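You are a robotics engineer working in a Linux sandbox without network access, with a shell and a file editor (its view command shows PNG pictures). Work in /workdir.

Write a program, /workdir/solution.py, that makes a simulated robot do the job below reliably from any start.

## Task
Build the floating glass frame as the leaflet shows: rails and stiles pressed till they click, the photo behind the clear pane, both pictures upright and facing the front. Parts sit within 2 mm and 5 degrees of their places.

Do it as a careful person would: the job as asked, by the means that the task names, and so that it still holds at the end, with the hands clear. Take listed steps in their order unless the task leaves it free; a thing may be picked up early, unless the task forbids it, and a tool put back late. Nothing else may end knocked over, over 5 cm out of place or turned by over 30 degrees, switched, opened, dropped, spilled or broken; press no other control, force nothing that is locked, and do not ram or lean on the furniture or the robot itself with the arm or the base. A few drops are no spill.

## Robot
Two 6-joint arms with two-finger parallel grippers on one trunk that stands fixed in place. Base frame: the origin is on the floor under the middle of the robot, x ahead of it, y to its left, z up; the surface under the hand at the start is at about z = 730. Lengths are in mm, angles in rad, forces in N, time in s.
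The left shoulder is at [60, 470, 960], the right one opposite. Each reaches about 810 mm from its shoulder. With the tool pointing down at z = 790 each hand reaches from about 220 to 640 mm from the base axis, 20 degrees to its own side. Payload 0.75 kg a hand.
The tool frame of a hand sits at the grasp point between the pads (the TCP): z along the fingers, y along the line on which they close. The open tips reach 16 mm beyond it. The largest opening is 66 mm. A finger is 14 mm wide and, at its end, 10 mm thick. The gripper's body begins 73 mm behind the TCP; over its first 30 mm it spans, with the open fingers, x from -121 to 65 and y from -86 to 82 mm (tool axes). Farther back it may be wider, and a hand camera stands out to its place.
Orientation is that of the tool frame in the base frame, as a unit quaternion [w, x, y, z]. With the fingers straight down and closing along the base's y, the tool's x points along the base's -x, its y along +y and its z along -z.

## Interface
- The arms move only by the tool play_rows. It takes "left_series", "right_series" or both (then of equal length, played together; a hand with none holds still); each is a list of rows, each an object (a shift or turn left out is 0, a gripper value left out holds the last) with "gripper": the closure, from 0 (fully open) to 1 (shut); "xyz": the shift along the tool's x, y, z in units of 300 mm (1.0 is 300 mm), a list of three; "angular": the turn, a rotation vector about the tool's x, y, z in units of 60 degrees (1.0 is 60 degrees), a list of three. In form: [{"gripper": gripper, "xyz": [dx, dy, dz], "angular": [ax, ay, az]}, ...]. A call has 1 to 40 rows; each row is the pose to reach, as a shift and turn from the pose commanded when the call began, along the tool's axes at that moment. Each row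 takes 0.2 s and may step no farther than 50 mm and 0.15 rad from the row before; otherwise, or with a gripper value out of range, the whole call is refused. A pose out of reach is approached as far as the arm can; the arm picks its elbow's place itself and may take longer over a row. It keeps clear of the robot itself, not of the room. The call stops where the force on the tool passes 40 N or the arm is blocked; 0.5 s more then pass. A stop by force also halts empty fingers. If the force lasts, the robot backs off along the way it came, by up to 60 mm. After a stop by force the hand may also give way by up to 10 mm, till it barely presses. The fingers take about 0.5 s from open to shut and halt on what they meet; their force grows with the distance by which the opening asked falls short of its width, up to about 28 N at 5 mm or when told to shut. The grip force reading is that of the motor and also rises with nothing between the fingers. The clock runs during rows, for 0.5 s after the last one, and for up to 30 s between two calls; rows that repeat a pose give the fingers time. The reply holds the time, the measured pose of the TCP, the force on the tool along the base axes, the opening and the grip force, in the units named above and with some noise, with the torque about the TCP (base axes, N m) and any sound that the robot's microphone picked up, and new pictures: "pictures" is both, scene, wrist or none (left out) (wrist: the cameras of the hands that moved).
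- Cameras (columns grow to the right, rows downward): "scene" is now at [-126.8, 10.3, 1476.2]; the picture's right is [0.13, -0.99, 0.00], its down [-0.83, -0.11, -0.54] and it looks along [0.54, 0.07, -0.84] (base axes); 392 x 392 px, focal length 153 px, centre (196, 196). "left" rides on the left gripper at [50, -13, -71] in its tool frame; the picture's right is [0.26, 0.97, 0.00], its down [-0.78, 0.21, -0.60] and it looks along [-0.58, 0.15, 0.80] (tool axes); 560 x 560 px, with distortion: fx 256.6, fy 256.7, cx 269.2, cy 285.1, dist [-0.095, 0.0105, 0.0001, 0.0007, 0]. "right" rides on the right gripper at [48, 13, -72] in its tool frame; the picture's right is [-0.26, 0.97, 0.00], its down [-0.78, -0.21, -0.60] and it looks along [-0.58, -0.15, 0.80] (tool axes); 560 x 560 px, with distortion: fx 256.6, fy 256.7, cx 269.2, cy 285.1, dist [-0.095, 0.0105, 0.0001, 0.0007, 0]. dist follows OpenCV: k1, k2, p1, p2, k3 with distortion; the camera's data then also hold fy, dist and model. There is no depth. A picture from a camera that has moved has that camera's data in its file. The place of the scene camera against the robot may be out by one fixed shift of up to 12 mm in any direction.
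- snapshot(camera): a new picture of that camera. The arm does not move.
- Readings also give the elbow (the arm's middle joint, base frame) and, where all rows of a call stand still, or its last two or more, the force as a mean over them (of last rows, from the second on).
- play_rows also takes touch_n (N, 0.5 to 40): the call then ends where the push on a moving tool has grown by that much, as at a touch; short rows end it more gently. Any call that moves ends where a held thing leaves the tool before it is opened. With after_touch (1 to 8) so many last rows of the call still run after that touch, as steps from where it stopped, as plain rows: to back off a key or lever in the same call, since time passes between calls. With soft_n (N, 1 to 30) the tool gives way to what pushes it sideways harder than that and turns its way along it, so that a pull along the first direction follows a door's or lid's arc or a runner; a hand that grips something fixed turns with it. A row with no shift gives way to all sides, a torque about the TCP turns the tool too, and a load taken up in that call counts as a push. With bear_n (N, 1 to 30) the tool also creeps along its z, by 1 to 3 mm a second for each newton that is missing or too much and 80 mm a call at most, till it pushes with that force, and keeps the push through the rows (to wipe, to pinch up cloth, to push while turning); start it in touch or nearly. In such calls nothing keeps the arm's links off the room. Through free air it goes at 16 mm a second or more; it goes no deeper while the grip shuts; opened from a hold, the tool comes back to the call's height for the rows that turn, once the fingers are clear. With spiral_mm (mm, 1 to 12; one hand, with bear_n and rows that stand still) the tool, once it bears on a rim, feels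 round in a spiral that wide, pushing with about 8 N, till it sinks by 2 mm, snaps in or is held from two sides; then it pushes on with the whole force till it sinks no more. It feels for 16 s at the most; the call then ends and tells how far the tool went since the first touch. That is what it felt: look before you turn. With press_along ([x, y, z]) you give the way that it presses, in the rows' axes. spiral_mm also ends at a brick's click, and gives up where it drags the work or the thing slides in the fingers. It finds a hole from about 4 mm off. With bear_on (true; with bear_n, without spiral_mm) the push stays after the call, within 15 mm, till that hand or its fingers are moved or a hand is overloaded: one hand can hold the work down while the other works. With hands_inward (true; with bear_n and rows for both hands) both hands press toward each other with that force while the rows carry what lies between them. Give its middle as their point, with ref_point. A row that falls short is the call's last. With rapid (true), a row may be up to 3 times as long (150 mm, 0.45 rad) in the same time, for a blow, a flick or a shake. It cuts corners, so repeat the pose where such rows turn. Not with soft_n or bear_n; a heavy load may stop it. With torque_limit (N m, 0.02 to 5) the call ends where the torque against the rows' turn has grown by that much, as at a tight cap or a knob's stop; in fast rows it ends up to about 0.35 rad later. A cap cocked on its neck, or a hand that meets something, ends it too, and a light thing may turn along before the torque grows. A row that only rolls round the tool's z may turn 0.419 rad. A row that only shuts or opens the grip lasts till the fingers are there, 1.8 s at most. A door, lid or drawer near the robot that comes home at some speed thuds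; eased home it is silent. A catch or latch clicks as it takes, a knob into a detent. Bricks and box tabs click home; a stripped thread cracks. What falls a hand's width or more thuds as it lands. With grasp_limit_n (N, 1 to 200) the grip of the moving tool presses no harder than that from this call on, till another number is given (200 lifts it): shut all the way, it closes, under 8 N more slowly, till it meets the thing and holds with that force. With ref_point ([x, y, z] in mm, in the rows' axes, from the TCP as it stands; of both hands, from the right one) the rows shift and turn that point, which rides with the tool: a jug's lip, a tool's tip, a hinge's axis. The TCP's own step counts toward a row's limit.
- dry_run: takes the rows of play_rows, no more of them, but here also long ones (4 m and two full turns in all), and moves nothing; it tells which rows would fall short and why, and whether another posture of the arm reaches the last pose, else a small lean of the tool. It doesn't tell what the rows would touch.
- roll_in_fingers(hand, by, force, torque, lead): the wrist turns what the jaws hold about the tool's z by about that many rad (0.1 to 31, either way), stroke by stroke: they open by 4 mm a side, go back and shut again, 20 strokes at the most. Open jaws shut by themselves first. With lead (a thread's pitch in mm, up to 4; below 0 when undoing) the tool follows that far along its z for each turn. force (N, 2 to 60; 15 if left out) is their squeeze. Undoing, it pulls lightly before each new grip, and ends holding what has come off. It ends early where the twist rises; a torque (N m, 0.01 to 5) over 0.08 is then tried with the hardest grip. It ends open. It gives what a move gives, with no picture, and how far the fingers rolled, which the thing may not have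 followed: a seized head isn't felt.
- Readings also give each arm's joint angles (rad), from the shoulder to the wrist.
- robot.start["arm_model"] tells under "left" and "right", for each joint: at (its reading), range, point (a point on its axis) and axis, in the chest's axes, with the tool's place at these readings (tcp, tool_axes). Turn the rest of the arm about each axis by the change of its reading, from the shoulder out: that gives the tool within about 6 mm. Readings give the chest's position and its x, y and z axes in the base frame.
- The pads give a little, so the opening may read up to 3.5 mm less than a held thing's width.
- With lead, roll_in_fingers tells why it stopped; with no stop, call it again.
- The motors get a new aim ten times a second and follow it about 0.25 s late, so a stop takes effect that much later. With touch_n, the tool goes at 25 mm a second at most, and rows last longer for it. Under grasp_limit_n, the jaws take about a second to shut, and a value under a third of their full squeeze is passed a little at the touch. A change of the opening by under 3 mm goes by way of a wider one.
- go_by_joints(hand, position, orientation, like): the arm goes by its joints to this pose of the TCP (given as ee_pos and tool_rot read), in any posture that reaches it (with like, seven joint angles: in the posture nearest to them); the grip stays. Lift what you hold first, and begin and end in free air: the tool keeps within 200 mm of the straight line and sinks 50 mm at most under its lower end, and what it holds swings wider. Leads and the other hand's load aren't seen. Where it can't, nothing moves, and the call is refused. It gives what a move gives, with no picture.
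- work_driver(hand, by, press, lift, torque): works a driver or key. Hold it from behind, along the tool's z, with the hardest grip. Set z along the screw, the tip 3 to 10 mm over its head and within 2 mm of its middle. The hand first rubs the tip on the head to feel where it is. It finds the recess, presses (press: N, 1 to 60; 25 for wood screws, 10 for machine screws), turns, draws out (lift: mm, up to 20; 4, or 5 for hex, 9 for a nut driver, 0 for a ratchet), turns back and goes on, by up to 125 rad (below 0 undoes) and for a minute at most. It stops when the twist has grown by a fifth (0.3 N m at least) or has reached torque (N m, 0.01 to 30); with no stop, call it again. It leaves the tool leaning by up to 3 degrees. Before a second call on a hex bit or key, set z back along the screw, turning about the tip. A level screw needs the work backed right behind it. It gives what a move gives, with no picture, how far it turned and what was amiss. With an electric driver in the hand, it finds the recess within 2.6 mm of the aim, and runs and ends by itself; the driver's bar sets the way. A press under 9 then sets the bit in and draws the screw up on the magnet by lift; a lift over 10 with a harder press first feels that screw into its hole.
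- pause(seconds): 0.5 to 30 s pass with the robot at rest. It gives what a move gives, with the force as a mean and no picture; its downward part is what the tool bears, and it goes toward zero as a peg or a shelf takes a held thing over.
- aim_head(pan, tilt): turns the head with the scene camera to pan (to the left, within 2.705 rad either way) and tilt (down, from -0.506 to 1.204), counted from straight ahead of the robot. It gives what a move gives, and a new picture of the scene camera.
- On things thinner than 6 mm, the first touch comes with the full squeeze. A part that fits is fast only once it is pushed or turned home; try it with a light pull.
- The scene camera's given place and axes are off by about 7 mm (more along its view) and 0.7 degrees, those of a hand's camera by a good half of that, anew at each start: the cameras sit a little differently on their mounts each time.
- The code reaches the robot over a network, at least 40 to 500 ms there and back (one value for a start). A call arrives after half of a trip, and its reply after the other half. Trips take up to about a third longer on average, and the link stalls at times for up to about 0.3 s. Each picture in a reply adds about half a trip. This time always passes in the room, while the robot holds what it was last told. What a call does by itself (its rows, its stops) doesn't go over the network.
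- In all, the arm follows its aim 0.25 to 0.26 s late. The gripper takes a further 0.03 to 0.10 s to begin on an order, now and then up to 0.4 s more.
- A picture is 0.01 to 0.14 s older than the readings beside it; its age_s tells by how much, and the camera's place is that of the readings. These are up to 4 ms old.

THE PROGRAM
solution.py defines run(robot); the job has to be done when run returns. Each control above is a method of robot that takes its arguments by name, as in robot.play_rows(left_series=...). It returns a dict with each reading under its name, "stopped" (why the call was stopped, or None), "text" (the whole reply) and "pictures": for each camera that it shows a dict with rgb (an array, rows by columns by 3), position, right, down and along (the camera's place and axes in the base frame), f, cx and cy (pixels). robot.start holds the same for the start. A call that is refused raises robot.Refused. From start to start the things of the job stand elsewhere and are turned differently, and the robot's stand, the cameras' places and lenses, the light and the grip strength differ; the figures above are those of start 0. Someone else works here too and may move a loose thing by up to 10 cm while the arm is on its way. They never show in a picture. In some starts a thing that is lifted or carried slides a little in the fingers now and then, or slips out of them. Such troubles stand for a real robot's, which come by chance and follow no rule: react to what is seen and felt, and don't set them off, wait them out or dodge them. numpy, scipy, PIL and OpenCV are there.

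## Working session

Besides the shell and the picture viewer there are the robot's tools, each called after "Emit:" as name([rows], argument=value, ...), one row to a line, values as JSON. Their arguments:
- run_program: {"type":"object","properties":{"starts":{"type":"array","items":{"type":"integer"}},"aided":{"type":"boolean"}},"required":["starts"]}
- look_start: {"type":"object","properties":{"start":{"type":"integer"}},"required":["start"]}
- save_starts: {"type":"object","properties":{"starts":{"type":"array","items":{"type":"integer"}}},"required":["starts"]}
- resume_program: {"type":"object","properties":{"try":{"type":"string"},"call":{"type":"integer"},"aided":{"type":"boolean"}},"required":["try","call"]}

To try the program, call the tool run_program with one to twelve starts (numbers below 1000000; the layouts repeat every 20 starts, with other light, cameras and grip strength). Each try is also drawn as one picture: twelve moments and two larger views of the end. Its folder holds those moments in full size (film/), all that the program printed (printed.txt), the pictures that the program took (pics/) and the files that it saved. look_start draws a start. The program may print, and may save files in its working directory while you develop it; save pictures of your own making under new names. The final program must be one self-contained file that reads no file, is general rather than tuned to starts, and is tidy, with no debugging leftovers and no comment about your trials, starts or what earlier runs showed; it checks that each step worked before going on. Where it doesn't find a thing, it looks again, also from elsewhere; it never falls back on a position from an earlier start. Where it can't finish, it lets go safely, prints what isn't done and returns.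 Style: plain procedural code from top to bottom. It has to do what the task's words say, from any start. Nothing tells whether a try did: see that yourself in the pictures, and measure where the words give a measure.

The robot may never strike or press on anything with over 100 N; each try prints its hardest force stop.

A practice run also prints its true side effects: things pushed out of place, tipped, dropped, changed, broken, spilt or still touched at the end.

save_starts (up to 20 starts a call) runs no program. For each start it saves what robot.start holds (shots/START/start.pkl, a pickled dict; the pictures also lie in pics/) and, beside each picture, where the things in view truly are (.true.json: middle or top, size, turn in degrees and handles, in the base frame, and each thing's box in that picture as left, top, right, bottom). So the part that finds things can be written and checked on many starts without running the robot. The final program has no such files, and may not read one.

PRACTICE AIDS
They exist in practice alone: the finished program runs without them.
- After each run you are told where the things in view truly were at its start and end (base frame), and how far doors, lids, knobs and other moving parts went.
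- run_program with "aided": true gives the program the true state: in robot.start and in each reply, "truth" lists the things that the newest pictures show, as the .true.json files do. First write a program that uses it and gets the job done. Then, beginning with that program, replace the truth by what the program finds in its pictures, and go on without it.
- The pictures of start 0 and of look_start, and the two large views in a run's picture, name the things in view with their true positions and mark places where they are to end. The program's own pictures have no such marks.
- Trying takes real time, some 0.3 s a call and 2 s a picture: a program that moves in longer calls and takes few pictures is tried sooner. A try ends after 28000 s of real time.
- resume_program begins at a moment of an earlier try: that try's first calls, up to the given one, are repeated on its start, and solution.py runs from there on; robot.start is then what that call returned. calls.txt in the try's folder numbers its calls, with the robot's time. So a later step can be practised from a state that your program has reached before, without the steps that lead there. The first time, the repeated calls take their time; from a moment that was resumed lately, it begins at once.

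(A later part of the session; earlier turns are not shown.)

View /workdir/pics/a.png

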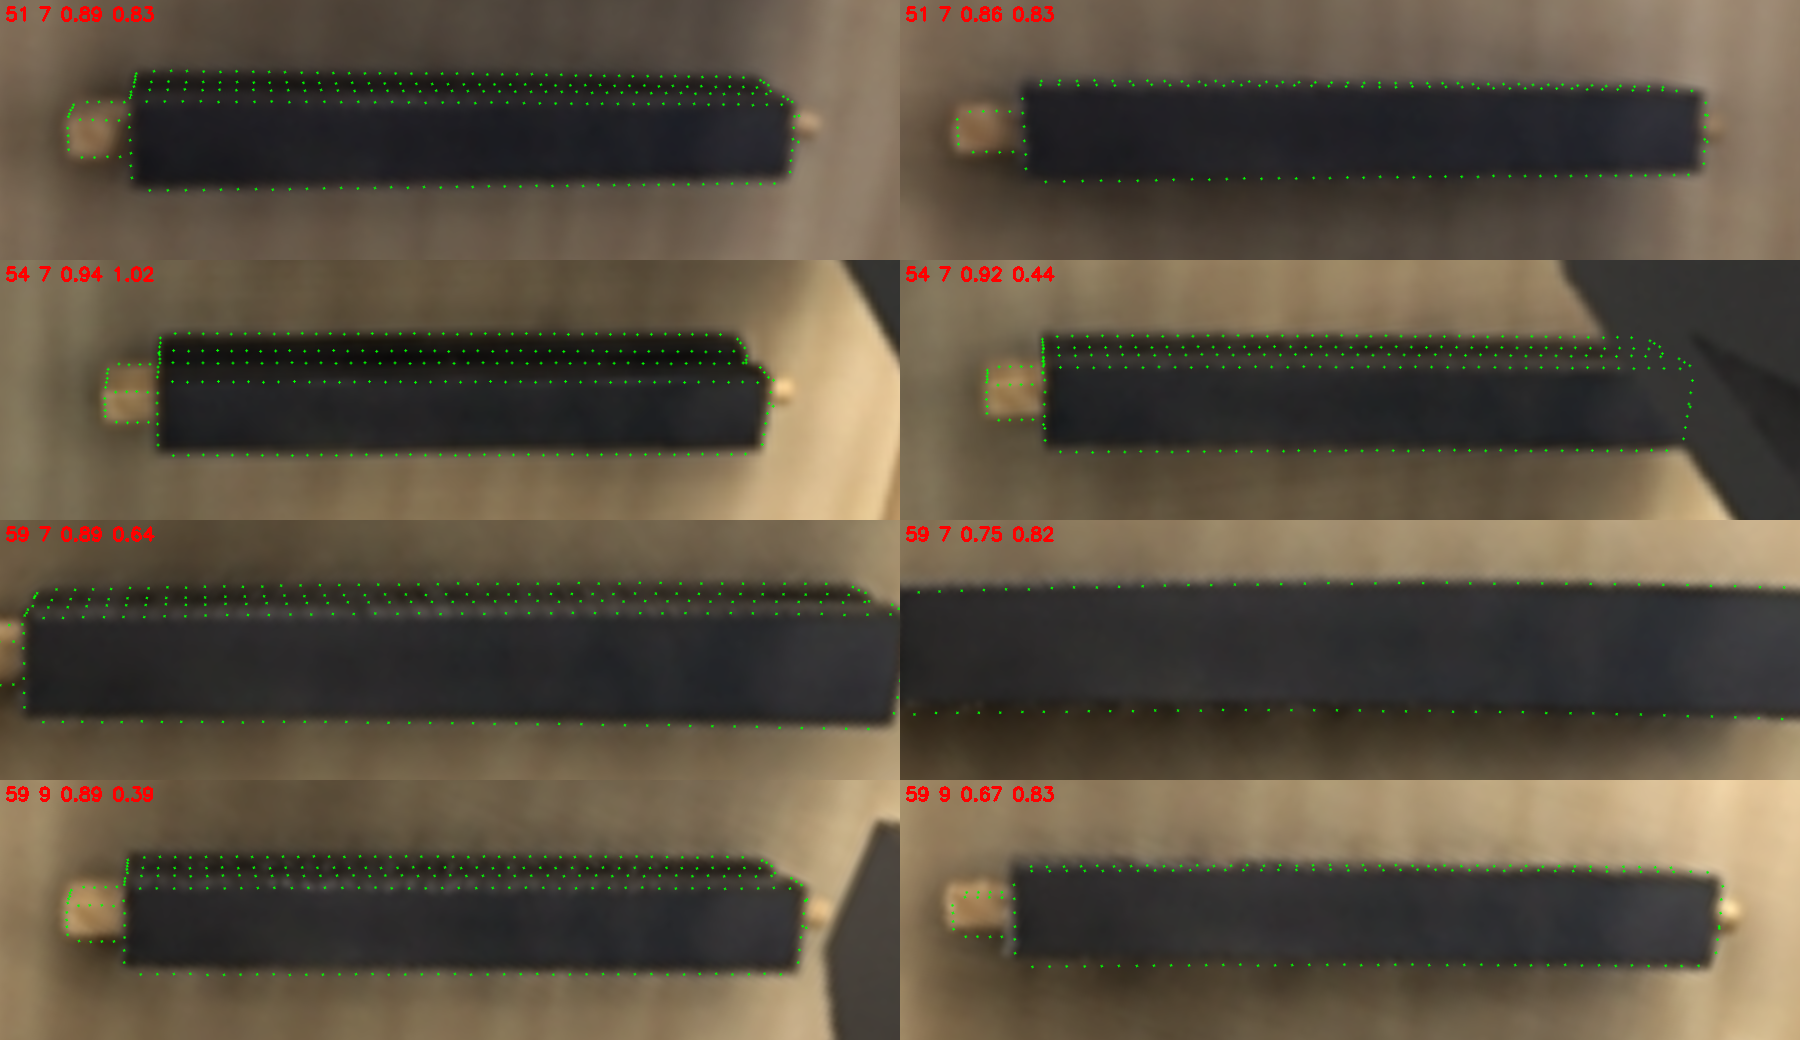

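```bash
cd /workdir && wc -l src/*.py && cat src/1geo.py src/2shapes.py
```

```text
   78 src/1geo.py
  133 src/2shapes.py
  252 src/3vis.py
  377 src/4arm.py
  326 src/5see.py
  266 src/6act.py
  240 src/7fit.py
   65 src/8main.py
 1737 total
"""Builds the floating glass frame with two arms.

Every part is found by fitting its shape to the edges in the hand cameras' pictures. The same fits teach the program
how far each arm truly is from its readings. One hand carries a part while the other hand's camera watches it.
Lengths are in mm; poses are 4 x 4 matrices in a frame that is tied to the plinth and lies near the base frame."""
import functools
import itertools

import cv2
import numpy as np
from scipy.spatial.transform import Rotation

# ---------------------------------------------------------------- poses

X, Y, Z = np.eye(3)
HANDS = ("left", "right")
OTHER = {"left": "right", "right": "left"}
RNG = np.random.default_rng(0)


def pose(p=(0, 0, 0), R=None):
    T = np.eye(4)
    T[:3, 3] = p
    if R is not None:
        T[:3, :3] = R
    return T


def shift(x=0.0, y=0.0, z=0.0):
    return pose((x, y, z))


def from_twist(d):
    return pose(d[:3], cv2.Rodrigues(np.array(d[3:], float))[0])


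def twist(T):
    return np.r_[T[:3, 3], Rotation.from_matrix(T[:3, :3]).as_rotvec()]


def turn(axis, degrees):
    return pose(R=cv2.Rodrigues(np.radians(degrees) * axis)[0])


def inv(T):
    return pose(-T[:3, :3].T @ T[:3, 3], T[:3, :3].T)


def apply(T, points):
    return np.asarray(points, float) @ T[:3, :3].T + T[:3, 3]


def unit(v):
    return v / np.maximum(np.linalg.norm(v, axis=-1, keepdims=True), 1e-9)


def apart(A, B):
    """Distance (mm) and angle (degrees) between two poses."""
    cosine = (np.sum(A[:3, :3] * B[:3, :3]) - 1) / 2
    return np.linalg.norm(A[:3, 3] - B[:3, 3]), np.degrees(np.arccos(np.clip(cosine, -1, 1)))


def aim(azimuth, tilt, roll=0.0):
    """Tool orientation: straight down, leaned by tilt toward azimuth, rolled about its own axis."""
    return turn(Z, azimuth) @ turn(Y, 180 - tilt) @ turn(Z, roll)


def levelled(T, like):
    """The second pose, slid and turned on the table to where the first one is."""
    D = T @ inv(like)
    return pose([*T[:2, 3], like[2, 3]]) @ turn(Z, np.degrees(np.arctan2(D[1, 0], D[0, 0]))) @ pose(R=like[:3, :3])


def spread(mm, degrees, T=np.eye(4)):
    """Covariance of the pose T, in its own axes, from deviations along and about the world's axes."""
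    axes = np.kron(np.eye(2), T[:3, :3])
    return axes.T @ np.diag(np.r_[np.ones(3) * mm, np.radians(np.ones(3) * degrees)] ** 2 + 1e-10) @ axes


# ---------------------------------------------------------------- shapes

UNKNOWN, BOARD, WALNUT, BLACK, PALE, WHITE, GLASS, STAND, HOLLOW, PRINT, HAND = range(11)
COLOURS = np.log([[135, 118, 100], [205, 175, 125], [125, 75, 55], [42, 42, 46], [215, 170, 105], [215, 212, 205],
                  [110, 165, 145], [150, 105, 70], [18, 14, 12], [130, 95, 60], [35, 35, 35]])
FAINT = np.zeros((len(COLOURS),) * 2, bool)    # pairs of materials whose common edge often does not show
FAINT[[BLACK, PALE, PALE, WHITE, GLASS], [HOLLOW, BOARD, UNKNOWN, UNKNOWN, UNKNOWN]] = True
CORNER_PAIRS = [(a, b) for a in range(8) for b in range(a) if bin(a ^ b).count("1") == 1]
FACES = np.array([(0, 1, 3), (4, 7, 5), (0, 5, 1), (2, 3, 7), (0, 2, 6), (1, 7, 3)])


def box(x0, x1, y0, y1, z0, z1):
    return np.array(list(itertools.product((x0, x1), (y0, y1), (z0, z1))), float)


def wedge(z0, rect0, z1, rect1):
    """Corners of a solid that runs from one rectangle (x0, x1, y0, y1) to another."""
    corners = box(*rect0, z0, z1)
    corners[1::2] = box(*rect1, z0, z1)[1::2]
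    return corners


def cut(blocks, hole):
    """The boxes that remain when a box is taken out of some boxes."""
    rest = []
    for block in blocks:
        lo, hi = block[0].copy(), block[7].copy()
        if (hole[0] >= hi).any() or (hole[7] <= lo).any():
            rest.append(block)
            continue
        for k in range(3):
            for end, limit, other in ((lo, hole[0, k], hi), (hi, hole[7, k], lo)):
                if lo[k] < limit < hi[k]:
                    far = other.copy()
                    far[k] = limit
                    rest.append(box(*np.sort([end, far], axis=0).T.ravel()))
                    end[k] = limit
    return rest


def planes_of(solids):
    """The six outward planes (normal, offset) of each solid."""
    solids = np.array(solids)
    a, b, c = (solids[:, FACES[:, k]] for k in range(3))
    normals = unit(np.cross(b - a, c - a))
    normals *= np.sign(np.sum(normals * (a - solids.mean(1, keepdims=True)), axis=2, keepdims=True))
    return np.concatenate([normals, np.sum(normals * a, axis=2, keepdims=True)], axis=2)


def shape(solids, holes=(), pins=(), pitch=3.0, bulk=None):
    """A rigid thing: solids as (corners, material), box holes in the first solid, round pins along z.

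    bulk lists the solids to keep clear of, where they differ from what is seen."""
    main = [solids[0][0]]
    for hole in holes:
        main = cut(main, hole)
    rods = [(box(x - .8 * r, x + .8 * r, y - .8 * r, y + .8 * r, z0, z1), PALE) for x, y, z0, z1, r in pins]
    blocks = [(corners, solids[0][1]) for corners in main] + list(solids[1:]) + rods
    outlined = [corners for corners, material in solids if material not in (HAND, STAND)] + list(holes)
    lines = [(c[a], c[b], 0.0) for c in outlined for a, b in CORNER_PAIRS]
    lines += [(np.array([x, y, z0]), np.array([x, y, z1]), side * r) for x, y, z0, z1, r in pins for side in (-1, 1)]
    samples = [np.zeros((0, 8))]
    for k, (a, b, radius) in enumerate(lines):
        length = np.linalg.norm(b - a)
        if length > 4:
            n = int(np.clip(length / pitch, 4, 40))
            samples.append(np.c_[np.linspace(a, b, n + 2)[1:-1], np.tile([*(b - a) / length, radius, k], (n, 1))])
    samples = np.vstack(samples)
    return {"planes": planes_of([c for c, _ in blocks]), "materials": np.array([m for _, m in blocks]),
            "hollow": solids[0][0][[0, 7]] if holes else None, "bulk": bulk or [c for c, _ in list(solids) + rods],
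            "points": samples[:, :3], "tangents": samples[:, 3:6], "radii": samples[:, 6],
            "lines": samples[:, 7].astype(int),
            "crosswise": np.abs(samples[:, 3 + np.ptp(solids[0][0] if bulk is None else bulk[0], axis=0).argmax()]) < .5}


def hand_solids(opening, grow=0.0):
    """The gripper in its tool frame: fingers, slider, wrist, camera and the housing opposite the camera."""
    sections = [(16 + grow, (-1, 9, 0, 1.5)), (-35, (-21, 19, 4, 25)), (-47, (-27, 27, 6, 28)), (-75, (-28, 27, 8, 29))]
    sections = [(z, np.add(rect, [-grow, grow, -grow, grow])) for z, rect in sections]
    fingers = [(wedge(*b, *a) + [0, opening / 2, 0]) * [1, side, 1]
               for side in (-1, 1) for a, b in zip(sections, sections[1:])]
    return fingers + [box(-32, 28, -90, 90, -109, -69), box(-50, 45, -45, 45, -235, -105),
                      box(24, 70, -40, 40, -125, -60), box(-126, -45, -32, 32, -150, -77)]


def finger_shape(side):
    return shape([(wedge(-28, (-16.4, 17.5, 3.85, 20.6), 16, (-1.2, 8.8, -.15, 1.25)) * [1, side, 1], BLACK),
                  (wedge(-60, (-34, 31, 4, 32), -24, (-23, 20, 2, 25)) * [1, side, 1], HAND)], pitch=1.5)


# ---------------------------------------------------------------- the kit

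BOARD_TOP, PLINTH_HEIGHT, POCKET_DEPTH, SLOT_DEPTH = 739, 20, 7, 14
RAIL_HEIGHT, STILE_LENGTH, GROOVE_DEPTH, TENON_LENGTH, DOWEL_LENGTH, PANE_HEIGHT = 24, 137, 5, 12, 10, 146
STANDS = {"photo pane": (19.7, 240), "clear pane": (94.7, 300), "backdrop": (115, -255)}    # on the parts board
RIMS = [(box(-1.5, 1.5, -52.5, 52.5, PANE_HEIGHT - .1, PANE_HEIGHT), GLASS),
        (box(-1.5, 1.5, -52.5, 52.5, 0, .1), GLASS),
        (box(-1.5, 1.5, -52.5, -52.4, 0, PANE_HEIGHT), GLASS), (box(-1.5, 1.5, 52.4, 52.5, 0, PANE_HEIGHT), GLASS)]
PANE = [box(-1.5, 1.5, -52.5, 52.5, 0, PANE_HEIGHT)]
STILE = shape([(box(-14, 14, -9, 9, 0, STILE_LENGTH), BLACK), (box(-7.8, 7.8, -3.8, 3.8, -TENON_LENGTH, 0), PALE)],
              [box(-3.5, 3.5, 4, 9, 0, STILE_LENGTH), box(-3.5, 3.5, -9, -4, 0, STILE_LENGTH)],
              [(0, 0, STILE_LENGTH, STILE_LENGTH + DOWEL_LENGTH - 2, 3)])
SHAPES = {
    "board": shape([(box(-175, 175, -400, 400, -9, 0), BOARD)] +
                   [(box(x - 14, x + 14, y - 38, y + 38, 0, 22), STAND) for x, y in STANDS.values()], pitch=12),
    "plinth": shape([(box(-55, 55, -110, 110, -PLINTH_HEIGHT, 0), WALNUT)],
                    [box(-40.5, -11.5, -66.5, 66.5, -POCKET_DEPTH, 0), box(33.2, 39.2, -91, 91, -SLOT_DEPTH, 0)]),
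    "bottom rail": shape([(box(-14, 14, -66, 66, 0, RAIL_HEIGHT), BLACK)],
                         [box(-3.5, 3.5, -52.8, 52.8, RAIL_HEIGHT - GROOVE_DEPTH, RAIL_HEIGHT),
                          box(-8.4, 8.4, 52.8, 61.4, 11, RAIL_HEIGHT), box(-8.4, 8.4, -61.4, -52.8, 11, RAIL_HEIGHT)]),
    "first stile": STILE,
    "second stile": STILE,
    "photo pane": shape(RIMS + [(box(-1.7, -1.3, -32, 32, 25, 121), WHITE),
                                (box(-1.75, -1.7, -29.5, 29.5, 27.5, 118.5), PRINT)], bulk=PANE),
    "clear pane": shape(RIMS, bulk=PANE),
    "top rail": shape([(box(-14, 14, -66, 66, 0, 16), BLACK)]),
    "backdrop": shape([(box(-2.5, 2.5, -90, 90, 0, 215), WHITE), (box(-2.55, -2.5, -73, 73, 22, 201), PRINT)], pitch=5),
}
POCKET = shift(-26, 0, -POCKET_DEPTH)
PLACES = {    # on the plinth
    "bottom rail": POCKET,
    "first stile": POCKET @ shift(0, 57, RAIL_HEIGHT),
    "second stile": POCKET @ shift(0, -57, RAIL_HEIGHT),
    "photo pane": POCKET @ shift(1.75, 0, RAIL_HEIGHT - GROOVE_DEPTH),
    "clear pane": POCKET @ shift(-1.75, 0, RAIL_HEIGHT - GROOVE_DEPTH),
    "top rail": POCKET @ shift(0, 0, RAIL_HEIGHT + STILE_LENGTH),
    "backdrop": shift(36.2, 0, -SLOT_DEPTH),
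}
STILES, RAILS = ("first stile", "second stile"), ("bottom rail", "top rail")
PANES = ("photo pane", "clear pane")
STILE_LIES = [shift(z=z) @ turn(Z, 90) @ turn(Y, -90) @ turn(Z, roll) @ shift(z=-STILE_LENGTH / 2)
              for z, roll in ((14, 0), (9, 90))]    # on a narrow and on a wide face, along y about its middle
```

```bash
cd /workdir && cat src/4arm.py
```

```text
# ---------------------------------------------------------------- the arms: geometry and what is learnt of it

SHOULDERS = {"left": shift(60, 470, 960), "right": shift(60, -470, 960)}
LINKS = [(2, 0, 0), (1, 0, 0), (1, 60, 300), (2, 0, 300), (1, 0, 0), (2, 0, 0)]    # axis, offset along x and z
UPPER_ARM, FOREARM, TOOL = np.hypot(60, 300), 300, shift(z=199.8)
LOWEST, HIGHEST = np.array([-1.9, -1.3, .42, -2.85, .28, -2.85]), np.array([1.9, 1.12, 2.75, 2.85, 2.05, 2.85])
RESTING = {"left": np.array([-.15, -.45, 1.9, 0, 1.5, 0]), "right": np.array([.15, -.45, 1.9, 0, 1.5, 0])}
STIFFNESS = np.array([150, 230, 280, 70, 90, 8])    # of the joints, in N m a radian
WORK_CENTRE = shift(500, 0, 760)
# How an arm may differ from its readings: joint offsets, bending under its weight, joint errors that change on the
# way, the pose of its stand against the plinth, and the pose of the tool on the wrist.
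WANDER = np.radians([.1, .12, .15, .3, .3, .3])
ARM_DOUBT = np.r_[np.radians([.7, .7, .9, 2, 2, 3]), np.radians([0, .3, .5, 1.5, 1.5, 0]), WANDER,
                  12, 12, 4, np.radians([.1, .1, 1.2]), 3, 3, 3, np.radians([1, 1, 1])] + 1e-6
ARM, THING = {}, {}


def frames(geometry, q):
    """The frames of the six joints and of the tool."""
    T, poses = geometry[0], []
    for (axis, x, z), c, s in zip(LINKS, np.cos(q), np.sin(q)):
        T = T @ np.array([[c, -s, 0, x], [s, c, 0, 0], [0, 0, 1, z], [0, 0, 0, 1]] if axis == 2 else
                         [[c, 0, s, x], [0, 1, 0, 0], [-s, 0, c, z], [0, 0, 0, 1]])
        poses.append(T)
    return poses + [T @ geometry[1]]


def angles(geometry, T):
    """The joint angles that put the tool at T, or as near to it as the arm reaches."""
    T = inv(geometry[0]) @ T @ inv(geometry[1])
    x, y, z = T[:3, 3]
    reach = min(np.sqrt(x * x + y * y + z * z), UPPER_ARM + FOREARM - .01)
    upper, lower = (np.arccos(np.clip((a * a + reach * reach - b * b) / (2 * a * reach), -1, 1))
                    for a, b in ((UPPER_ARM, FOREARM), (FOREARM, UPPER_ARM)))
    heading, lean = np.arctan2(y, x), np.arctan2(np.hypot(x, y), z)
    M = (turn(Z, np.degrees(heading)) @ turn(Y, np.degrees(lean + lower))).T @ T
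    shoulder = lean - upper - np.arctan2(60, 300)
    return np.array([heading, shoulder, lean + lower - shoulder, np.arctan2(M[1, 2], M[0, 2]),
                     np.arccos(np.clip(M[2, 2], -1, 1)), np.arctan2(M[2, 1], -M[2, 0])])


def nominal(hand):
    return SHOULDERS[hand], TOOL


def learnt(hand, errors):
    return WORK_CENTRE @ from_twist(errors[18:24]) @ inv(WORK_CENTRE) @ SHOULDERS[hand], TOOL @ from_twist(errors[24:])


def bend(hand, q, errors):
    """True joint angles less those that are read."""
    joints = frames(nominal(hand), q)
    weight = apply(joints[-1], [0, 0, -110])
    load = [np.cross(weight - T[:3, 3], -Z) @ T[:3, axis] / 300 for T, (axis, _, _) in zip(joints, LINKS)]
    return errors[:6] + errors[6:12] * load + errors[12:18]


def as_read(hand, q):
    read = q
    for _ in range(3):
        read = q - bend(hand, read, ARM[hand]["errors"])
    return read


def true_tool(hand, errors):
    read = ARM[hand]["read"]
    return frames(learnt(hand, errors), read + bend(hand, read, errors))[-1]


def tool(hand):
    return ARM[hand]["tool"]["T"]


def posture(hand, T, leeway=0.0):
    """True joint angles for a tool pose, or None where it is not well within reach."""
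    q = angles(ARM[hand]["geometry"], T)
    return q if (q > LOWEST - leeway).all() and (q < HIGHEST + leeway).all() else None


def take_reading(hand, T=None):
    """Bring an arm's true posture up to date, with a newly read tool pose if there is one."""
    arm = ARM[hand]
    if T is not None:
        read = angles(nominal(hand), T)
        keep = np.exp(-np.abs(read - arm.get("read", read)).sum() / 1.5)
        fade = np.r_[np.ones(12), np.full(6, keep), np.ones(12)]
        arm["read"], arm["errors"], arm["doubt"] = read, arm["errors"] * fade, arm["doubt"] * np.outer(fade, fade)
        arm["doubt"][12:18, 12:18] += np.diag(WANDER ** 2) * (1 - keep ** 2)
    arm["geometry"] = learnt(hand, arm["errors"])
    arm["q"] = arm["read"] + bend(hand, arm["read"], arm["errors"])
    arm["tool"]["T"] = frames(arm["geometry"], arm["q"])[-1]


def predict_tool(hand):
    """Give the tool's node the covariance that the arm's errors imply; return their effect on the tool."""
    arm = ARM[hand]
    arm["doubt"] += np.diag(np.r_[np.zeros(12), WANDER * .15, .1, .1, .05, 0, 0, 2e-4, np.zeros(6)] ** 2)
    back = inv(tool(hand))
    effect = np.stack([twist(back @ true_tool(hand, arm["errors"] + 1e-4 * e)) / 1e-4 for e in np.eye(30)], axis=1)
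    arm["tool"]["cov"] = effect @ arm["doubt"] @ effect.T + spread(.02, .01)
    return effect, arm["tool"]["cov"]


def learn_arm(hand, effect, prior):
    """Kalman step: take over into the arm's errors what the pictures made of the tool's node."""
    arm = ARM[hand]
    gain = arm["doubt"] @ effect.T @ np.linalg.inv(prior)
    for _ in range(3):
        arm["errors"] = arm["errors"] + gain @ twist(inv(true_tool(hand, arm["errors"])) @ tool(hand))
    arm["doubt"] = arm["doubt"] - gain @ (prior - arm["tool"]["cov"]) @ gain.T
    take_reading(hand)


# ---------------------------------------------------------------- keeping clear of things


def body(solids):
    """Solids made ready for distance queries: their planes, and points along their edges."""
    ends = np.array(solids)[:, CORNER_PAIRS].reshape(-1, 2, 3)
    counts = np.minimum(np.linalg.norm(ends[:, 0] - ends[:, 1], axis=1) // 14, 14).astype(int) + 2
    edge = np.repeat(np.arange(len(ends)), counts)
    share = (np.arange(len(edge)) - (np.cumsum(counts) - counts)[edge]) / (counts[edge] - 1)
    points = ends[edge, 0] + share[:, None] * (ends[edge, 1] - ends[edge, 0])
    return planes_of(solids).transpose(1, 0, 2).astype(np.float32), np.unique(points, axis=0)


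def distance(points, planes):
    """A lower bound on the least distance between some points and some solids."""
    if not len(points):
        return np.inf
    return float((planes[..., :3] @ points.T.astype(np.float32) - planes[..., 3:]).max(0).min())


def held(hand):
    return [name for name, thing in THING.items() if thing["parent"] is ARM[hand]["tool"]]


def holder(name):
    return next((hand for hand in HANDS if name in held(hand)), None)


def bulk(name, T=None):
    return [apply(where(THING[name]) if T is None else T, solid) for solid in SHAPES[name]["bulk"]]


def carried(hand):
    """The hand and what it holds, in the tool's frame."""
    return hand_solids(ARM[hand]["opening"]) + [s for name in held(hand) for s in bulk(name, THING[name]["T"])]


def arm_solids(hand, q):
    joints = frames(ARM[hand]["geometry"], q)
    return [apply(joints[1], box(-45, 105, -45, 45, 0, 345)), apply(joints[2], box(-45, 45, -45, 45, 0, 335))] + \
           [apply(joints[-1], solid) for solid in carried(hand)]


def surroundings(without=()):
    """The robot's own stand, the table, the leaflet, whatever lies beside the board, and the things not in a hand."""
    solids = [box(-400, 190, -650, 650, 0, 836), box(-260, -100, -70, 70, 0, 1600)]
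    solids += [apply(T, box(-190, 70, -70, 70, -130, 45)) for T in SHOULDERS.values()]
    solids.append(box(0, 1500, -1500, 1500, 0, BOARD_TOP - 9))
    if "board" in THING:
        beyond = [box(250, 900, -1500, 1500, -9, 275), box(50, 900, -1500, -450, -9, 45)]
        solids += [apply(where(THING["board"]), solid) for solid in beyond]
    return solids + [s for name in THING if name not in [*without, *held("left"), *held("right")] for s in bulk(name)]


def obstacles(hand, without=(), extra=()):
    return body(surroundings(without) + arm_solids(OTHER[hand], ARM[OTHER[hand]]["q"]) + list(extra))


def clearance(hand, q, mover, world):
    """The least distance between the world and the arm with the mover on its wrist."""
    joints = frames(ARM[hand]["geometry"], q)
    near = apply(inv(joints[-1]), world[1])
    forearm = joints[2][:3, 3] + np.outer(np.arange(7) * 50, joints[2][:3, 2])
    return min(distance(apply(joints[-1], mover[1]), world[0]), distance(forearm, world[0]) - 50,
               distance(near[np.sum(near * near, axis=1) < 290 ** 2], mover[0]))


def way_length(a, b):
    return float(np.linalg.norm((a - b) * [550, 550, 400, 170, 230, 140]))


def route(hand, goal, margin=30):
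    """A short way of postures to the goal that gains room as it leaves either end; None if there is none."""
    arm = ARM[hand]
    mover, world = body(carried(hand)), obstacles(hand)
    stops = [arm["q"], goal]
    room = [clearance(hand, q, mover, world) for q in stops]
    for q in stops[:2] * 40:
        T = frames(arm["geometry"], q)[-1]
        out = shift(*RNG.normal([-15, 0, 70], [35, 35, 55])) @ T @ shift(z=-RNG.uniform(0, 70))
        stops.append(posture(hand, out) if RNG.random() < .7 else
                     np.clip((stops[0] + goal) / 2 + RNG.normal([0, -.3, 0, 0, .1, 0], .35), LOWEST, HIGHEST))
    stops = [q for q in stops if q is not None]
    known = {}

    def is_free(leg):
        if leg not in known:
            a, b = stops[leg[0]], stops[leg[1]]
            samples = np.linspace(a, b, int(way_length(a, b) / 22) + 2)[1:]
            known[leg] = all(clearance(hand, q, mover, world) >=
                             min(margin, *(r - 3 + .1 * way_length(q, end) for r, end in zip(room, stops)))
                             for q in samples[RNG.permutation(len(samples))])
        return known[leg]

    length = np.array([[way_length(a, b) for b in stops] for a in stops])
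    ways = [(0, *via, 1) for n in range(3) for via in itertools.permutations(range(2, len(stops)), n)]
    for way in sorted(ways, key=lambda w: sum(length[leg] + 30 for leg in zip(w, w[1:]))):
        legs = list(zip(way, way[1:]))
        if all(known.get(leg, True) for leg in legs) and all(map(is_free, legs[::2] + legs[1::2])):
            return [stops[k] for k in way]
    return None


# ---------------------------------------------------------------- moving

ROBOT = {}


class Trouble(Exception):
    """A step did not work out."""


class Missing(Trouble):
    """A thing is not where it was thought to be."""

    def __init__(self, name, what):
        super().__init__(f"the {name} {what}")
        self.name = name


def call(control, **arguments):
    """Use one of the robot's controls and take its readings."""
    try:
        reply = getattr(ROBOT["robot"], control)(**arguments)
    except ROBOT["robot"].Refused as refusal:
        raise Trouble(f"the robot refused: {refusal}") from refusal
    note_readings(reply)
    for line in reply["text"].splitlines():
        if line.startswith("heard"):
            ROBOT["clicks"] += line.count("snap") + line.count("click") - line.count("pop")
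    return reply


def check_hold():
    """Notice a part that has left the fingers."""
    for hand, arm in ARM.items():
        for name in held(hand):
            if arm["opening"] < arm["width"] / 2:
                THING[name].update(T=where(THING[name]), parent=None)
                raise Missing(name, "has slipped out of the fingers")


def note_readings(reply):
    for hand in HANDS:
        if hand + "_ee_pos" in reply:
            w, x, y, z = reply[hand + "_tool_rot"]
            take_reading(hand, pose(reply[hand + "_ee_pos"], Rotation.from_quat([x, y, z, w]).as_matrix()))
            ARM[hand]["opening"] = reply[hand + "_opening"]


def lead(hand, read, side):
    """How far the command must lie beyond a posture, against sag and friction, when the joints turn to this side."""
    reach = np.hypot(*(frames(nominal(hand), read)[-1] - SHOULDERS[hand])[:2, 3])
    return np.radians([0, (290 - reach) / 370, .3, 0, -.15, 0] + side * [.1, .5 + reach / 880, .21, .13, .1, .16])


def send(hand, commands):
    """Command the arm to postures, one a row. Returns whether it could follow them all."""
    arm = ARM[hand]
    poses = [frames(nominal(hand), arm["command"])[-1]]
    for a, b in zip([arm["command"], *commands], commands):
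        mm, degrees = apart(poses[-1], frames(nominal(hand), b)[-1])
        parts = int(max(mm / 46, degrees / 7.8, np.abs(b - a).max() / .25)) + 1
        poses += [frames(nominal(hand), q)[-1] for q in np.linspace(a, b, parts + 1)[1:]]
    for first in range(0, len(poses) - 1, 40):
        steps = [twist(inv(poses[first]) @ T) for T in poses[first + 1:first + 41]]
        rows = [{"xyz": (d[:3] / 300).tolist(), "angular": (d[3:] / (np.pi / 3)).tolist()} for d in steps]
        reply = call("play_rows", **{hand + "_series": rows})
        followed = not reply["stopped"] and "out of reach" not in reply["text"]
        arm["command"] = commands[-1] if followed else arm["read"] + lead(hand, arm["read"], np.zeros(6))
        check_hold()
        if reply["stopped"]:
            raise Trouble(f"the {hand} arm was stopped: {reply['stopped']}")
        if not followed:
            return False
    return True


def play(hand, postures, touching=False):
    """Lead the arm through true postures, one a row. The joints end unstrained, so that they do not creep."""
    arm = ARM[hand]
    commands, last, side = [], arm["read"], arm["side"]
    for read in [as_read(hand, q) for q in postures]:
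        turning = np.abs(read - last) > np.radians([.03, .04, .05, .12, .12, .12])
        side, last = np.where(turning, np.sign(read - last), side), np.where(turning, read, last)
        commands.append(read + lead(hand, read, side))
    arm["side"] = .4 * np.sign(side)
    commands += [commands[-1], read + lead(hand, read, arm["side"])]
    if send(hand, commands) and not touching:    # what the arm missed by is made up for from now on
        arm["command"] = arm["read"] + lead(hand, arm["read"], arm["side"])


def bear(hand, steps, spot, jiggle=0.0):
    """Push through a spot of the tool's frame, in steps of (tool pose, force), one a row.

    The soft joints are strained so as to give just that force. Jiggling them frees them of their friction."""
    commands = []
    for k, (T, force) in enumerate(steps):
        q = angles(ARM[hand]["geometry"], T)
        joints, read = frames(ARM[hand]["geometry"], q), as_read(hand, q)
        torque = np.array([np.cross(apply(T, spot) - J[:3, 3], force) @ J[:3, axis] / 1000
                           for J, (axis, _, _) in zip(joints, LINKS)])
        side = np.sign(angles(ARM[hand]["geometry"], shift(z=-1) @ T) - q)
        side = jiggle * RNG.choice([-1, 1], 6) if jiggle and k < len(steps) - 2 else side
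        commands.append(read + lead(hand, read, side) + torque / STIFFNESS)
    ARM[hand]["side"] = .4 * side
    send(hand, commands)


def ease_off(hand):
    """Take the strain out of an arm where it stands."""
    read = ARM[hand]["read"]
    send(hand, list(np.linspace(ARM[hand]["command"], read + lead(hand, read, ARM[hand]["side"]), 4)[1:]))


def paced(hand, stops, pace):
    """Postures along a way, a row apart, that start and end slowly."""
    fine = np.vstack([np.linspace(a, b, 10, endpoint=False) for a, b in zip(stops, stops[1:])] + [stops[-1]])
    poses = [frames(ARM[hand]["geometry"], q)[-1] for q in fine]
    cost = np.cumsum([0] + [np.max(np.divide(apart(a, b), [pace, pace / 6])) + 1e-6 for a, b in zip(poses, poses[1:])])
    t = np.linspace(0, 1, int(1.2 * cost[-1]) + 3)[1:]
    at = (t - .25 * np.sin(2 * np.pi * t) / (2 * np.pi)) * cost[-1]
    return np.stack([np.interp(at, cost, joint) for joint in fine.T], axis=1)


def make_way(hand, postures):
    """Take the other arm aside if it is empty and near where this one is to go."""
    other = OTHER[hand]
    coming = body([solid for q in postures for solid in arm_solids(hand, q)])
    if not held(other) and clearance(other, ARM[other]["q"], body(carried(other)), coming) < 45:
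        travel(other, RESTING[other])


def travel(hand, goal):
    """Go to a posture through free air."""
    stops = route(hand, goal)
    if stops is None and goal is not RESTING[hand] and not held(OTHER[hand]):
        travel(OTHER[hand], RESTING[OTHER[hand]])
    stops = stops or route(hand, goal) or route(hand, goal, 12)
    if stops is None:
        raise Trouble(f"the {hand} arm finds no free way")
    play(hand, paced(hand, stops, 34 if held(hand) else 42))
    if way_length(ARM[hand]["q"], goal) > 60:
        raise Trouble(f"the {hand} arm does not get where it should")


def glide(hand, goal, pace=12.0, touching=False):
    """Take the tool along a straight line, by pace mm a row."""
    start = tool(hand)
    d = twist(inv(start) @ goal)
    rows = int(np.max(np.divide(apart(start, goal), [pace, pace / 4]))) + 1
    play(hand, [angles(ARM[hand]["geometry"], start @ from_twist(d * (k + 1) / rows)) for k in range(rows)], touching)


def settle(hand, goal, within, tries=4):
    """Correct the tool in free air till it is within so many mm of a pose along that pose's axes."""
    for _ in range(tries):
        if (np.abs((inv(goal) @ tool(hand))[:3, 3]) > within).any():
            glide(hand, goal)


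def set_grip(hand, opening):
    call("play_rows", **{hand + "_series": [{"gripper": float(np.clip(1 - opening / 66, 0, 1))}]})
```

```bash
cd /workdir && cat src/7fit.py src/8main.py
```

```text
# ---------------------------------------------------------------- fitting parts


def seat(name):
    """A part's goal on the plinth, moved along with the parts that it enters."""
    goal, drift = THING[name]["goal"], []
    for support in (THING[other] for other in SUPPORTS.get(name, ())):
        mouth = goal[:3, 3] + [0, support["home"][1, 3], FOOT[name][2] + ENTRY[name]]
        drift.append(apply(support["T"] @ inv(support["home"]), mouth) - mouth)
    if not drift:
        return goal
    return pose(np.mean(drift, axis=0)) @ goal @ turn(Z, np.degrees((drift[-1][0] - drift[0][0]) / 114))


def foot_corners(name):
    return np.array([(x, y, 1) for x in (-1, 1) for y in (-1, 1)]) * FOOT[name]


def foot_offsets(name):
    """How far the corners of a part's foot are from their places, along the plinth's axes, lowest first."""
    corners = foot_corners(name)
    offsets = apply(inv(where(THING["plinth"])) @ where(THING[name]), corners) - apply(seat(name), corners)
    return offsets[np.argsort(offsets[:, 2])]


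def height_of(name):
    return foot_offsets(name)[:, 2].mean()


def tool_over(hand, name, height, inset=0.0, lean=0.0):
    return tool_for(name, over(hand, name, seat(name), height, inset, lean))


def levers(n, points):
    """How points that ride on a node move along the world's axes when the node moves."""
    T = where(n)
    axes = np.broadcast_to(T[:3, :3], (len(points), 3, 3))
    return np.concatenate([axes, np.cross(apply(inv(T), points)[:, None], axes)], axis=2)


def watch(hand, name, keep_off=()):
    """Take an empty hand to where its camera tells best how a part's foot stands to what it enters."""
    loose = {other: node(where(THING[other]), spread(1.5, 1), form=SHAPES[other])
             for other in (name, *SUPPORTS.get(name, ("plinth",)))}
    built = [thing for other, thing in THING.items() if other not in loose and chain(thing)[0] is THING["plinth"]]
    hiding = [THING[other] for other in STANDS if other != name and THING[other]["parent"] is THING["board"]]
    hiding += robot_nodes()[2 - HANDS.index(hand):][:1]
    part, *supports = loose.values()
    corners = apply(part["T"], foot_corners(name))
    nearest = np.argmin([np.linalg.norm(corners - support["T"][:3, 3], axis=1) for support in supports], axis=0)
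    gap = np.concatenate([levers(part, corners)] + [-levers(support, corners) * (nearest == k)[:, None, None]
                                                    for k, support in enumerate(supports)], axis=2)

    def worth(view, own_hand):
        things, free = [part, *supports, *built, *hiding, own_hand], [part, *supports, own_hand["parent"]]
        edges = visible_edges(view, things)
        edges = {key: value[edges["plain"] & (edges["owner"] < len(loose) + len(built))] for key, value in edges.items()}
        J = edge_jacobian(view, edges, things, free)
        cov = np.linalg.inv(np.linalg.inv(joint_covariance(free)) + J.T @ (J * edge_trust(edges["line"])[:, None]))
        return -np.log(np.einsum("cij,jk,cik->", gap, cov[:-6, :-6], gap) + 8e3 * np.trace(cov[3:5, 3:5])) / 2

    go_and_face(hand, corners.mean(0), (50, 230), worth, keep_off)


def look_at_work(name, shaken=True):
    """Look at a held part with both cameras; after contact it, and the plinth, may have shifted."""
    if shaken:
        loosen(name, 1, 1.5)
        loosen("plinth", 1.2, .4)
    if not shows(look_at_held(HANDS, name)["plinth"]):
        loosen("plinth", 4, 1.5)
        if not look(HANDS, ["plinth"]):
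            raise Missing("plinth", "is not where it was")


def carry_over(hand, name):
    """Carry a held part over its seat and set the other hand to watch."""
    thing = THING[name]
    cost, thing["goal"] = fitting(hand, name, (0, inv(thing["T"]), ARM[hand]["width"]), seat_scene(name), False)
    if cost == np.inf:
        raise Trouble(f"the grip on the {name} does not suit its place")
    stages = ((ENTRY[name] + 24, 1, 1), (ENTRY[name], 1, 1), (ENTRY[name] - 6,), (RELEASE.get(name, 0),))
    postures = [angles(ARM[hand]["geometry"], tool_over(hand, name, *stage)) for stage in stages]
    make_way(hand, postures)
    travel(hand, postures[0])
    watch(OTHER[hand], name, [solid for q in postures[1:] for solid in arm_solids(hand, q)])
    look_at_work(name)


def hover(hand, name, height, aside=(0, 0)):
    """Hold a part ready to enter its seat, by small corrections in free air. Returns whether it was there already."""
    T = shift(*aside) @ tool_over(hand, name, height, 1, 1)
    aimed = apply(T @ THING[name]["T"], foot_corners(name))
    allowed = [*np.clip(np.multiply(TACTICS[name]["inset"], .4), .45, 1.5), 2] + .2 * (aimed - aimed.min(0))[:, 2:]
    for attempt in range(10):
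        miss = (apply(where(THING[name]), foot_corners(name)) - aimed) @ where(THING["plinth"])[:3, :3]
        if (np.abs(miss) < allowed * (1.3 if attempt == 0 else .9 + attempt / 10)).all():
            return attempt == 0
        glide(hand, T, 3)
    return False


def press(hand, name, steps, jiggle=0.0):
    """Push a held part through its foot, in steps of (tool pose, force along the plinth's axes)."""
    axes = where(THING["plinth"])[:3, :3]
    bear(hand, [(T, axes @ force) for T, force in steps], apply(THING[name]["T"], FOOT[name] * Z), jiggle)


def probe(hand, name):
    """Feel a part's leading corner into a narrow gap: set it down lightly, and lift and aim anew where it is held up."""
    entry = ENTRY[name]
    for attempt in range(6):
        glide(hand, tool_over(hand, name, entry - 2.5, 1, 1), 1.5, touching=True)
        reached = foot_offsets(name)[0, 2]
        if reached > entry - 4:
            glide(hand, tool_over(hand, name, max(min(reached, entry) - 3, entry - 5.5), 1, 1), 1.5, touching=True)
        if foot_offsets(name)[0, 2] < entry - 2:
            return True
        glide(hand, shift(z=6) @ tool(hand), 3)
        if attempt % 2:
            look_at_work(name)
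        hover(hand, name, entry + 5, RNG.normal(0, .15 * attempt, 2))
    return False


def enter(hand, name):
    """Get a part's foot into its seat: one corner first, well inside, then slid to the walls till the rest drops in."""
    tactics, entry, corner = TACTICS[name], ENTRY[name], leading_corner(hand, name)
    clear, rest, down = entry + (11 if name in PANES else 5), entry - tactics["dip"], tactics["push"][2]
    glide(hand, tool_over(hand, name, clear + 5, 1, 1), 5)
    for _ in range(3):
        look_at_work(name, False)
        if hover(hand, name, clear):
            break
    if down:
        heights = [*np.linspace(clear, rest, 5)[1:], rest]
        press(hand, name, [(tool_over(hand, name, z, 1, 1), -down * Z * (z == rest)) for z in heights])
    elif not probe(hand, name):
        return False
    for strength in (1, 1.6, 2.3):
        x, y = strength * corner * tactics["push"][:2]
        lower, steps = entry - 6, []
        for t in (.35, .7, 1, 1, 1, 1) if x else ():
            steps.append((tool_over(hand, name, rest, (1 - t, 1), 1), [t * x, 0, -down]))
        for t in (.35, .7, 1, 1, 1, 1, 1) if y else ():
            steps.append((tool_over(hand, name, rest, (x == 0, 1 - t), 1), [x, t * y, -down]))
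        for t in (.2, .4, .6, .8, 1, 1, 1, 1):
            steps.append((tool_over(hand, name, rest + (lower - rest) * t, (x == 0, 0), 1 - (1 - LAST_LEAN) * t),
                          [.7 * x, .7 * y, -down - 1.5]))
        press(hand, name, steps, 1 if down else .6)
        look_at_work(name)
        offsets = foot_offsets(name)
        if (offsets[0, :2] * corner > [1.8 if name == "clear pane" else 3.5, 2.5]).any():
            return False
        if offsets[2, 2] < entry - 1.5:
            return True
        if not y:
            return False
    return False


def push_home(hand, name, clicks):
    """Straighten a part that has entered its seat, and push it down to its place; rails and stiles till they click."""
    end, lean, stalls, seen_at = RELEASE.get(name, 0), LAST_LEAN, 0, height_of(name)
    sideways = .3 * leading_corner(hand, name) * TACTICS[name]["push"][:2]
    while ROBOT["clicks"] <= clicks and stalls < 3 and (lean or height_of(name) > end + 1.5):
        height, shares = height_of(name), (.15, .3, .5, .7, .85, 1, 1, 1, 1) if lean or stalls else (.35, .7, 1, 1)
        force = [*sideways * [lean > 0 or name in PANES, lean > 0], -2 - stalls]
        steps = [(tool_over(hand, name, height + max(-8, end - height) * t, (name == "photo pane", 0), lean * (1 - t)),
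                  force) for t in shares]
        press(hand, name, steps, .8 if lean or stalls else 0)
        if lean or height_of(name) > height - 1 or height_of(name) < max(seen_at - 35, end + 1.5):
            look_at_work(name)
            seen_at = height_of(name)
        lean, stalls = 0, stalls + 1 if height_of(name) > height - 1 else 0
    if name in RAILS + STILES:
        snap_in(hand, name, 3 if name == "top rail" else clicks)    # the top rail presses every joint home
    return height_of(name) < end + 3.5


def snap_in(hand, name, clicks):
    """Press a part ever harder till more than so many clicks have been heard, or harder than any joint needs."""
    for force in (7, 11, 15, 19):
        if ROBOT["clicks"] > clicks and height_of(name) < 2.5:
            return
        press(hand, name, [(tool_over(hand, name, min(height_of(name), 1)), -force * Z)] * 6, .6)
        look_at_work(name)


def let_go(hand, name):
    """Leave a part in its seat and see that it stays there."""
    ease_off(hand)
    slack = ((.4, .4, .4), (.2, 1.5, .3)) if name == "backdrop" else ((.8, .4, .4), (.2, .6, .3)) if name in PANES \
        else ((.4, .4, .4), (.4, .4, .4))
    lodge(THING[name], THING["plinth"], THING[name]["goal"], *slack)
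    draw_back(hand, ARM[hand]["width"] + SPARE)
    loosen("plinth", 1.2, .4)
    for _ in range(2):
        if look(HANDS, [name]):
            return
        watch(OTHER[hand], name)
    raise Missing(name, "does not show in its seat")


def top_offset(name):
    """How far the top of a standing part is from its place, across the part."""
    return apply(inv(where(THING["plinth"]) @ PLACES[name]) @ where(THING[name]), SHAPES[name]["bulk"][0][7] * Z)[0]


def leave_upright(hand, name):
    """Let go of a part so that it stands upright in a slot in which it could lean; take hold again if it does."""
    G, width = inv(THING[name]["T"]), ARM[hand]["width"]
    for _ in range(4):
        for _ in range(4):
            ease_off(hand)
            look_at_work(name)
            if abs(top_offset(name)) < 1.2:
                break
            glide(hand, tool_over(hand, name, min(height_of(name), 1) - .5), 2, touching=True)
        let_go(hand, name)
        if abs(top_offset(name)) < 2.5:
            return
        take_hold(hand, name, G, width + .8)
    let_go(hand, name)
    print(f"The {name} leans a little in its slot.")


def fit_in(hand, name):
    """Put a held part into its place and let go of it."""
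    carry_over(hand, name)
    for _ in range(4):
        clicks = ROBOT["clicks"]
        if (enter(hand, name) or ROBOT["clicks"] > clicks) and push_home(hand, name, clicks):
            return leave_upright(hand, name) if name == "backdrop" else let_go(hand, name)
        ease_off(hand)
        glide(hand, shift(z=ENTRY[name] + 14 - foot_offsets(name)[0, 2]) @ tool(hand), 5)
        look_at_work(name)
    raise Trouble(f"the {name} does not go into its seat")


# ---------------------------------------------------------------- the job


def find_again(name):
    """Look for a thing that is not where it was thought to be."""
    if name == "plinth":
        for hand in HANDS:
            travel(hand, RESTING[hand])
        find_plinth()
    elif name in RAILS + STILES:
        x, y, _ = bulk(name)[0].mean(0)
        del THING[name]
        search_board([shift(x, y, BOARD_TOP + 14)])
    elif not holder(name):
        thing = THING[name] = in_stand(name, THING["board"])
        for mm in (3, 8, 16):
            hand = min(HANDS, key=lambda h: apart(SHOULDERS[h], where(thing))[0])
            overlook(hand, pose(bulk(name)[0].mean(0)))
            loosen(name, mm / 2, .5)
            thing["cov"] = thing["cov"] + spread((0, mm, 0), (0, 1.5, 0))
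            if look([hand], [name]):
                thing["home"] = shift(y=thing["T"][1, 3] - thing["home"][1, 3]) @ thing["home"]
                return
        raise Trouble(f"the {name} is not to be found")


def install(name):
    """Fetch a part and fit it, starting afresh after whatever goes wrong."""
    for ROBOT["setbacks"] in range(6):
        try:
            return fit_in(fetch(name), name)
        except Trouble as trouble:
            print(f"{trouble}; trying again")
            for hand in HANDS:
                ease_off(hand)
            if isinstance(trouble, Missing):
                find_again(trouble.name)
            elif holder(name) and name in RAILS + STILES:
                THING[name]["stop"] = THING[name]["origin"]
    raise Trouble(f"the {name} could not be fitted")


def clear_hands():
    """Put back what a hand still holds, and take both hands away from the work."""
    for hand in HANDS:
        try:
            for name in held(hand):
                put_down(hand, name, THING[name]["origin"])
            travel(hand, RESTING[hand])
        except Trouble as trouble:
            print(f"The {hand} hand stays where it is: {trouble}.")


def run(robot):
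    to_do = list(PLACES)
    try:
        get_bearings(robot)
        while to_do:
            install(to_do[0])
            print(f"The {to_do.pop(0)} is in its place.")
    except Trouble as trouble:
        print(f"Giving up: {trouble}. Not fitted: {', '.join(to_do)}.")
    clear_hands()
```

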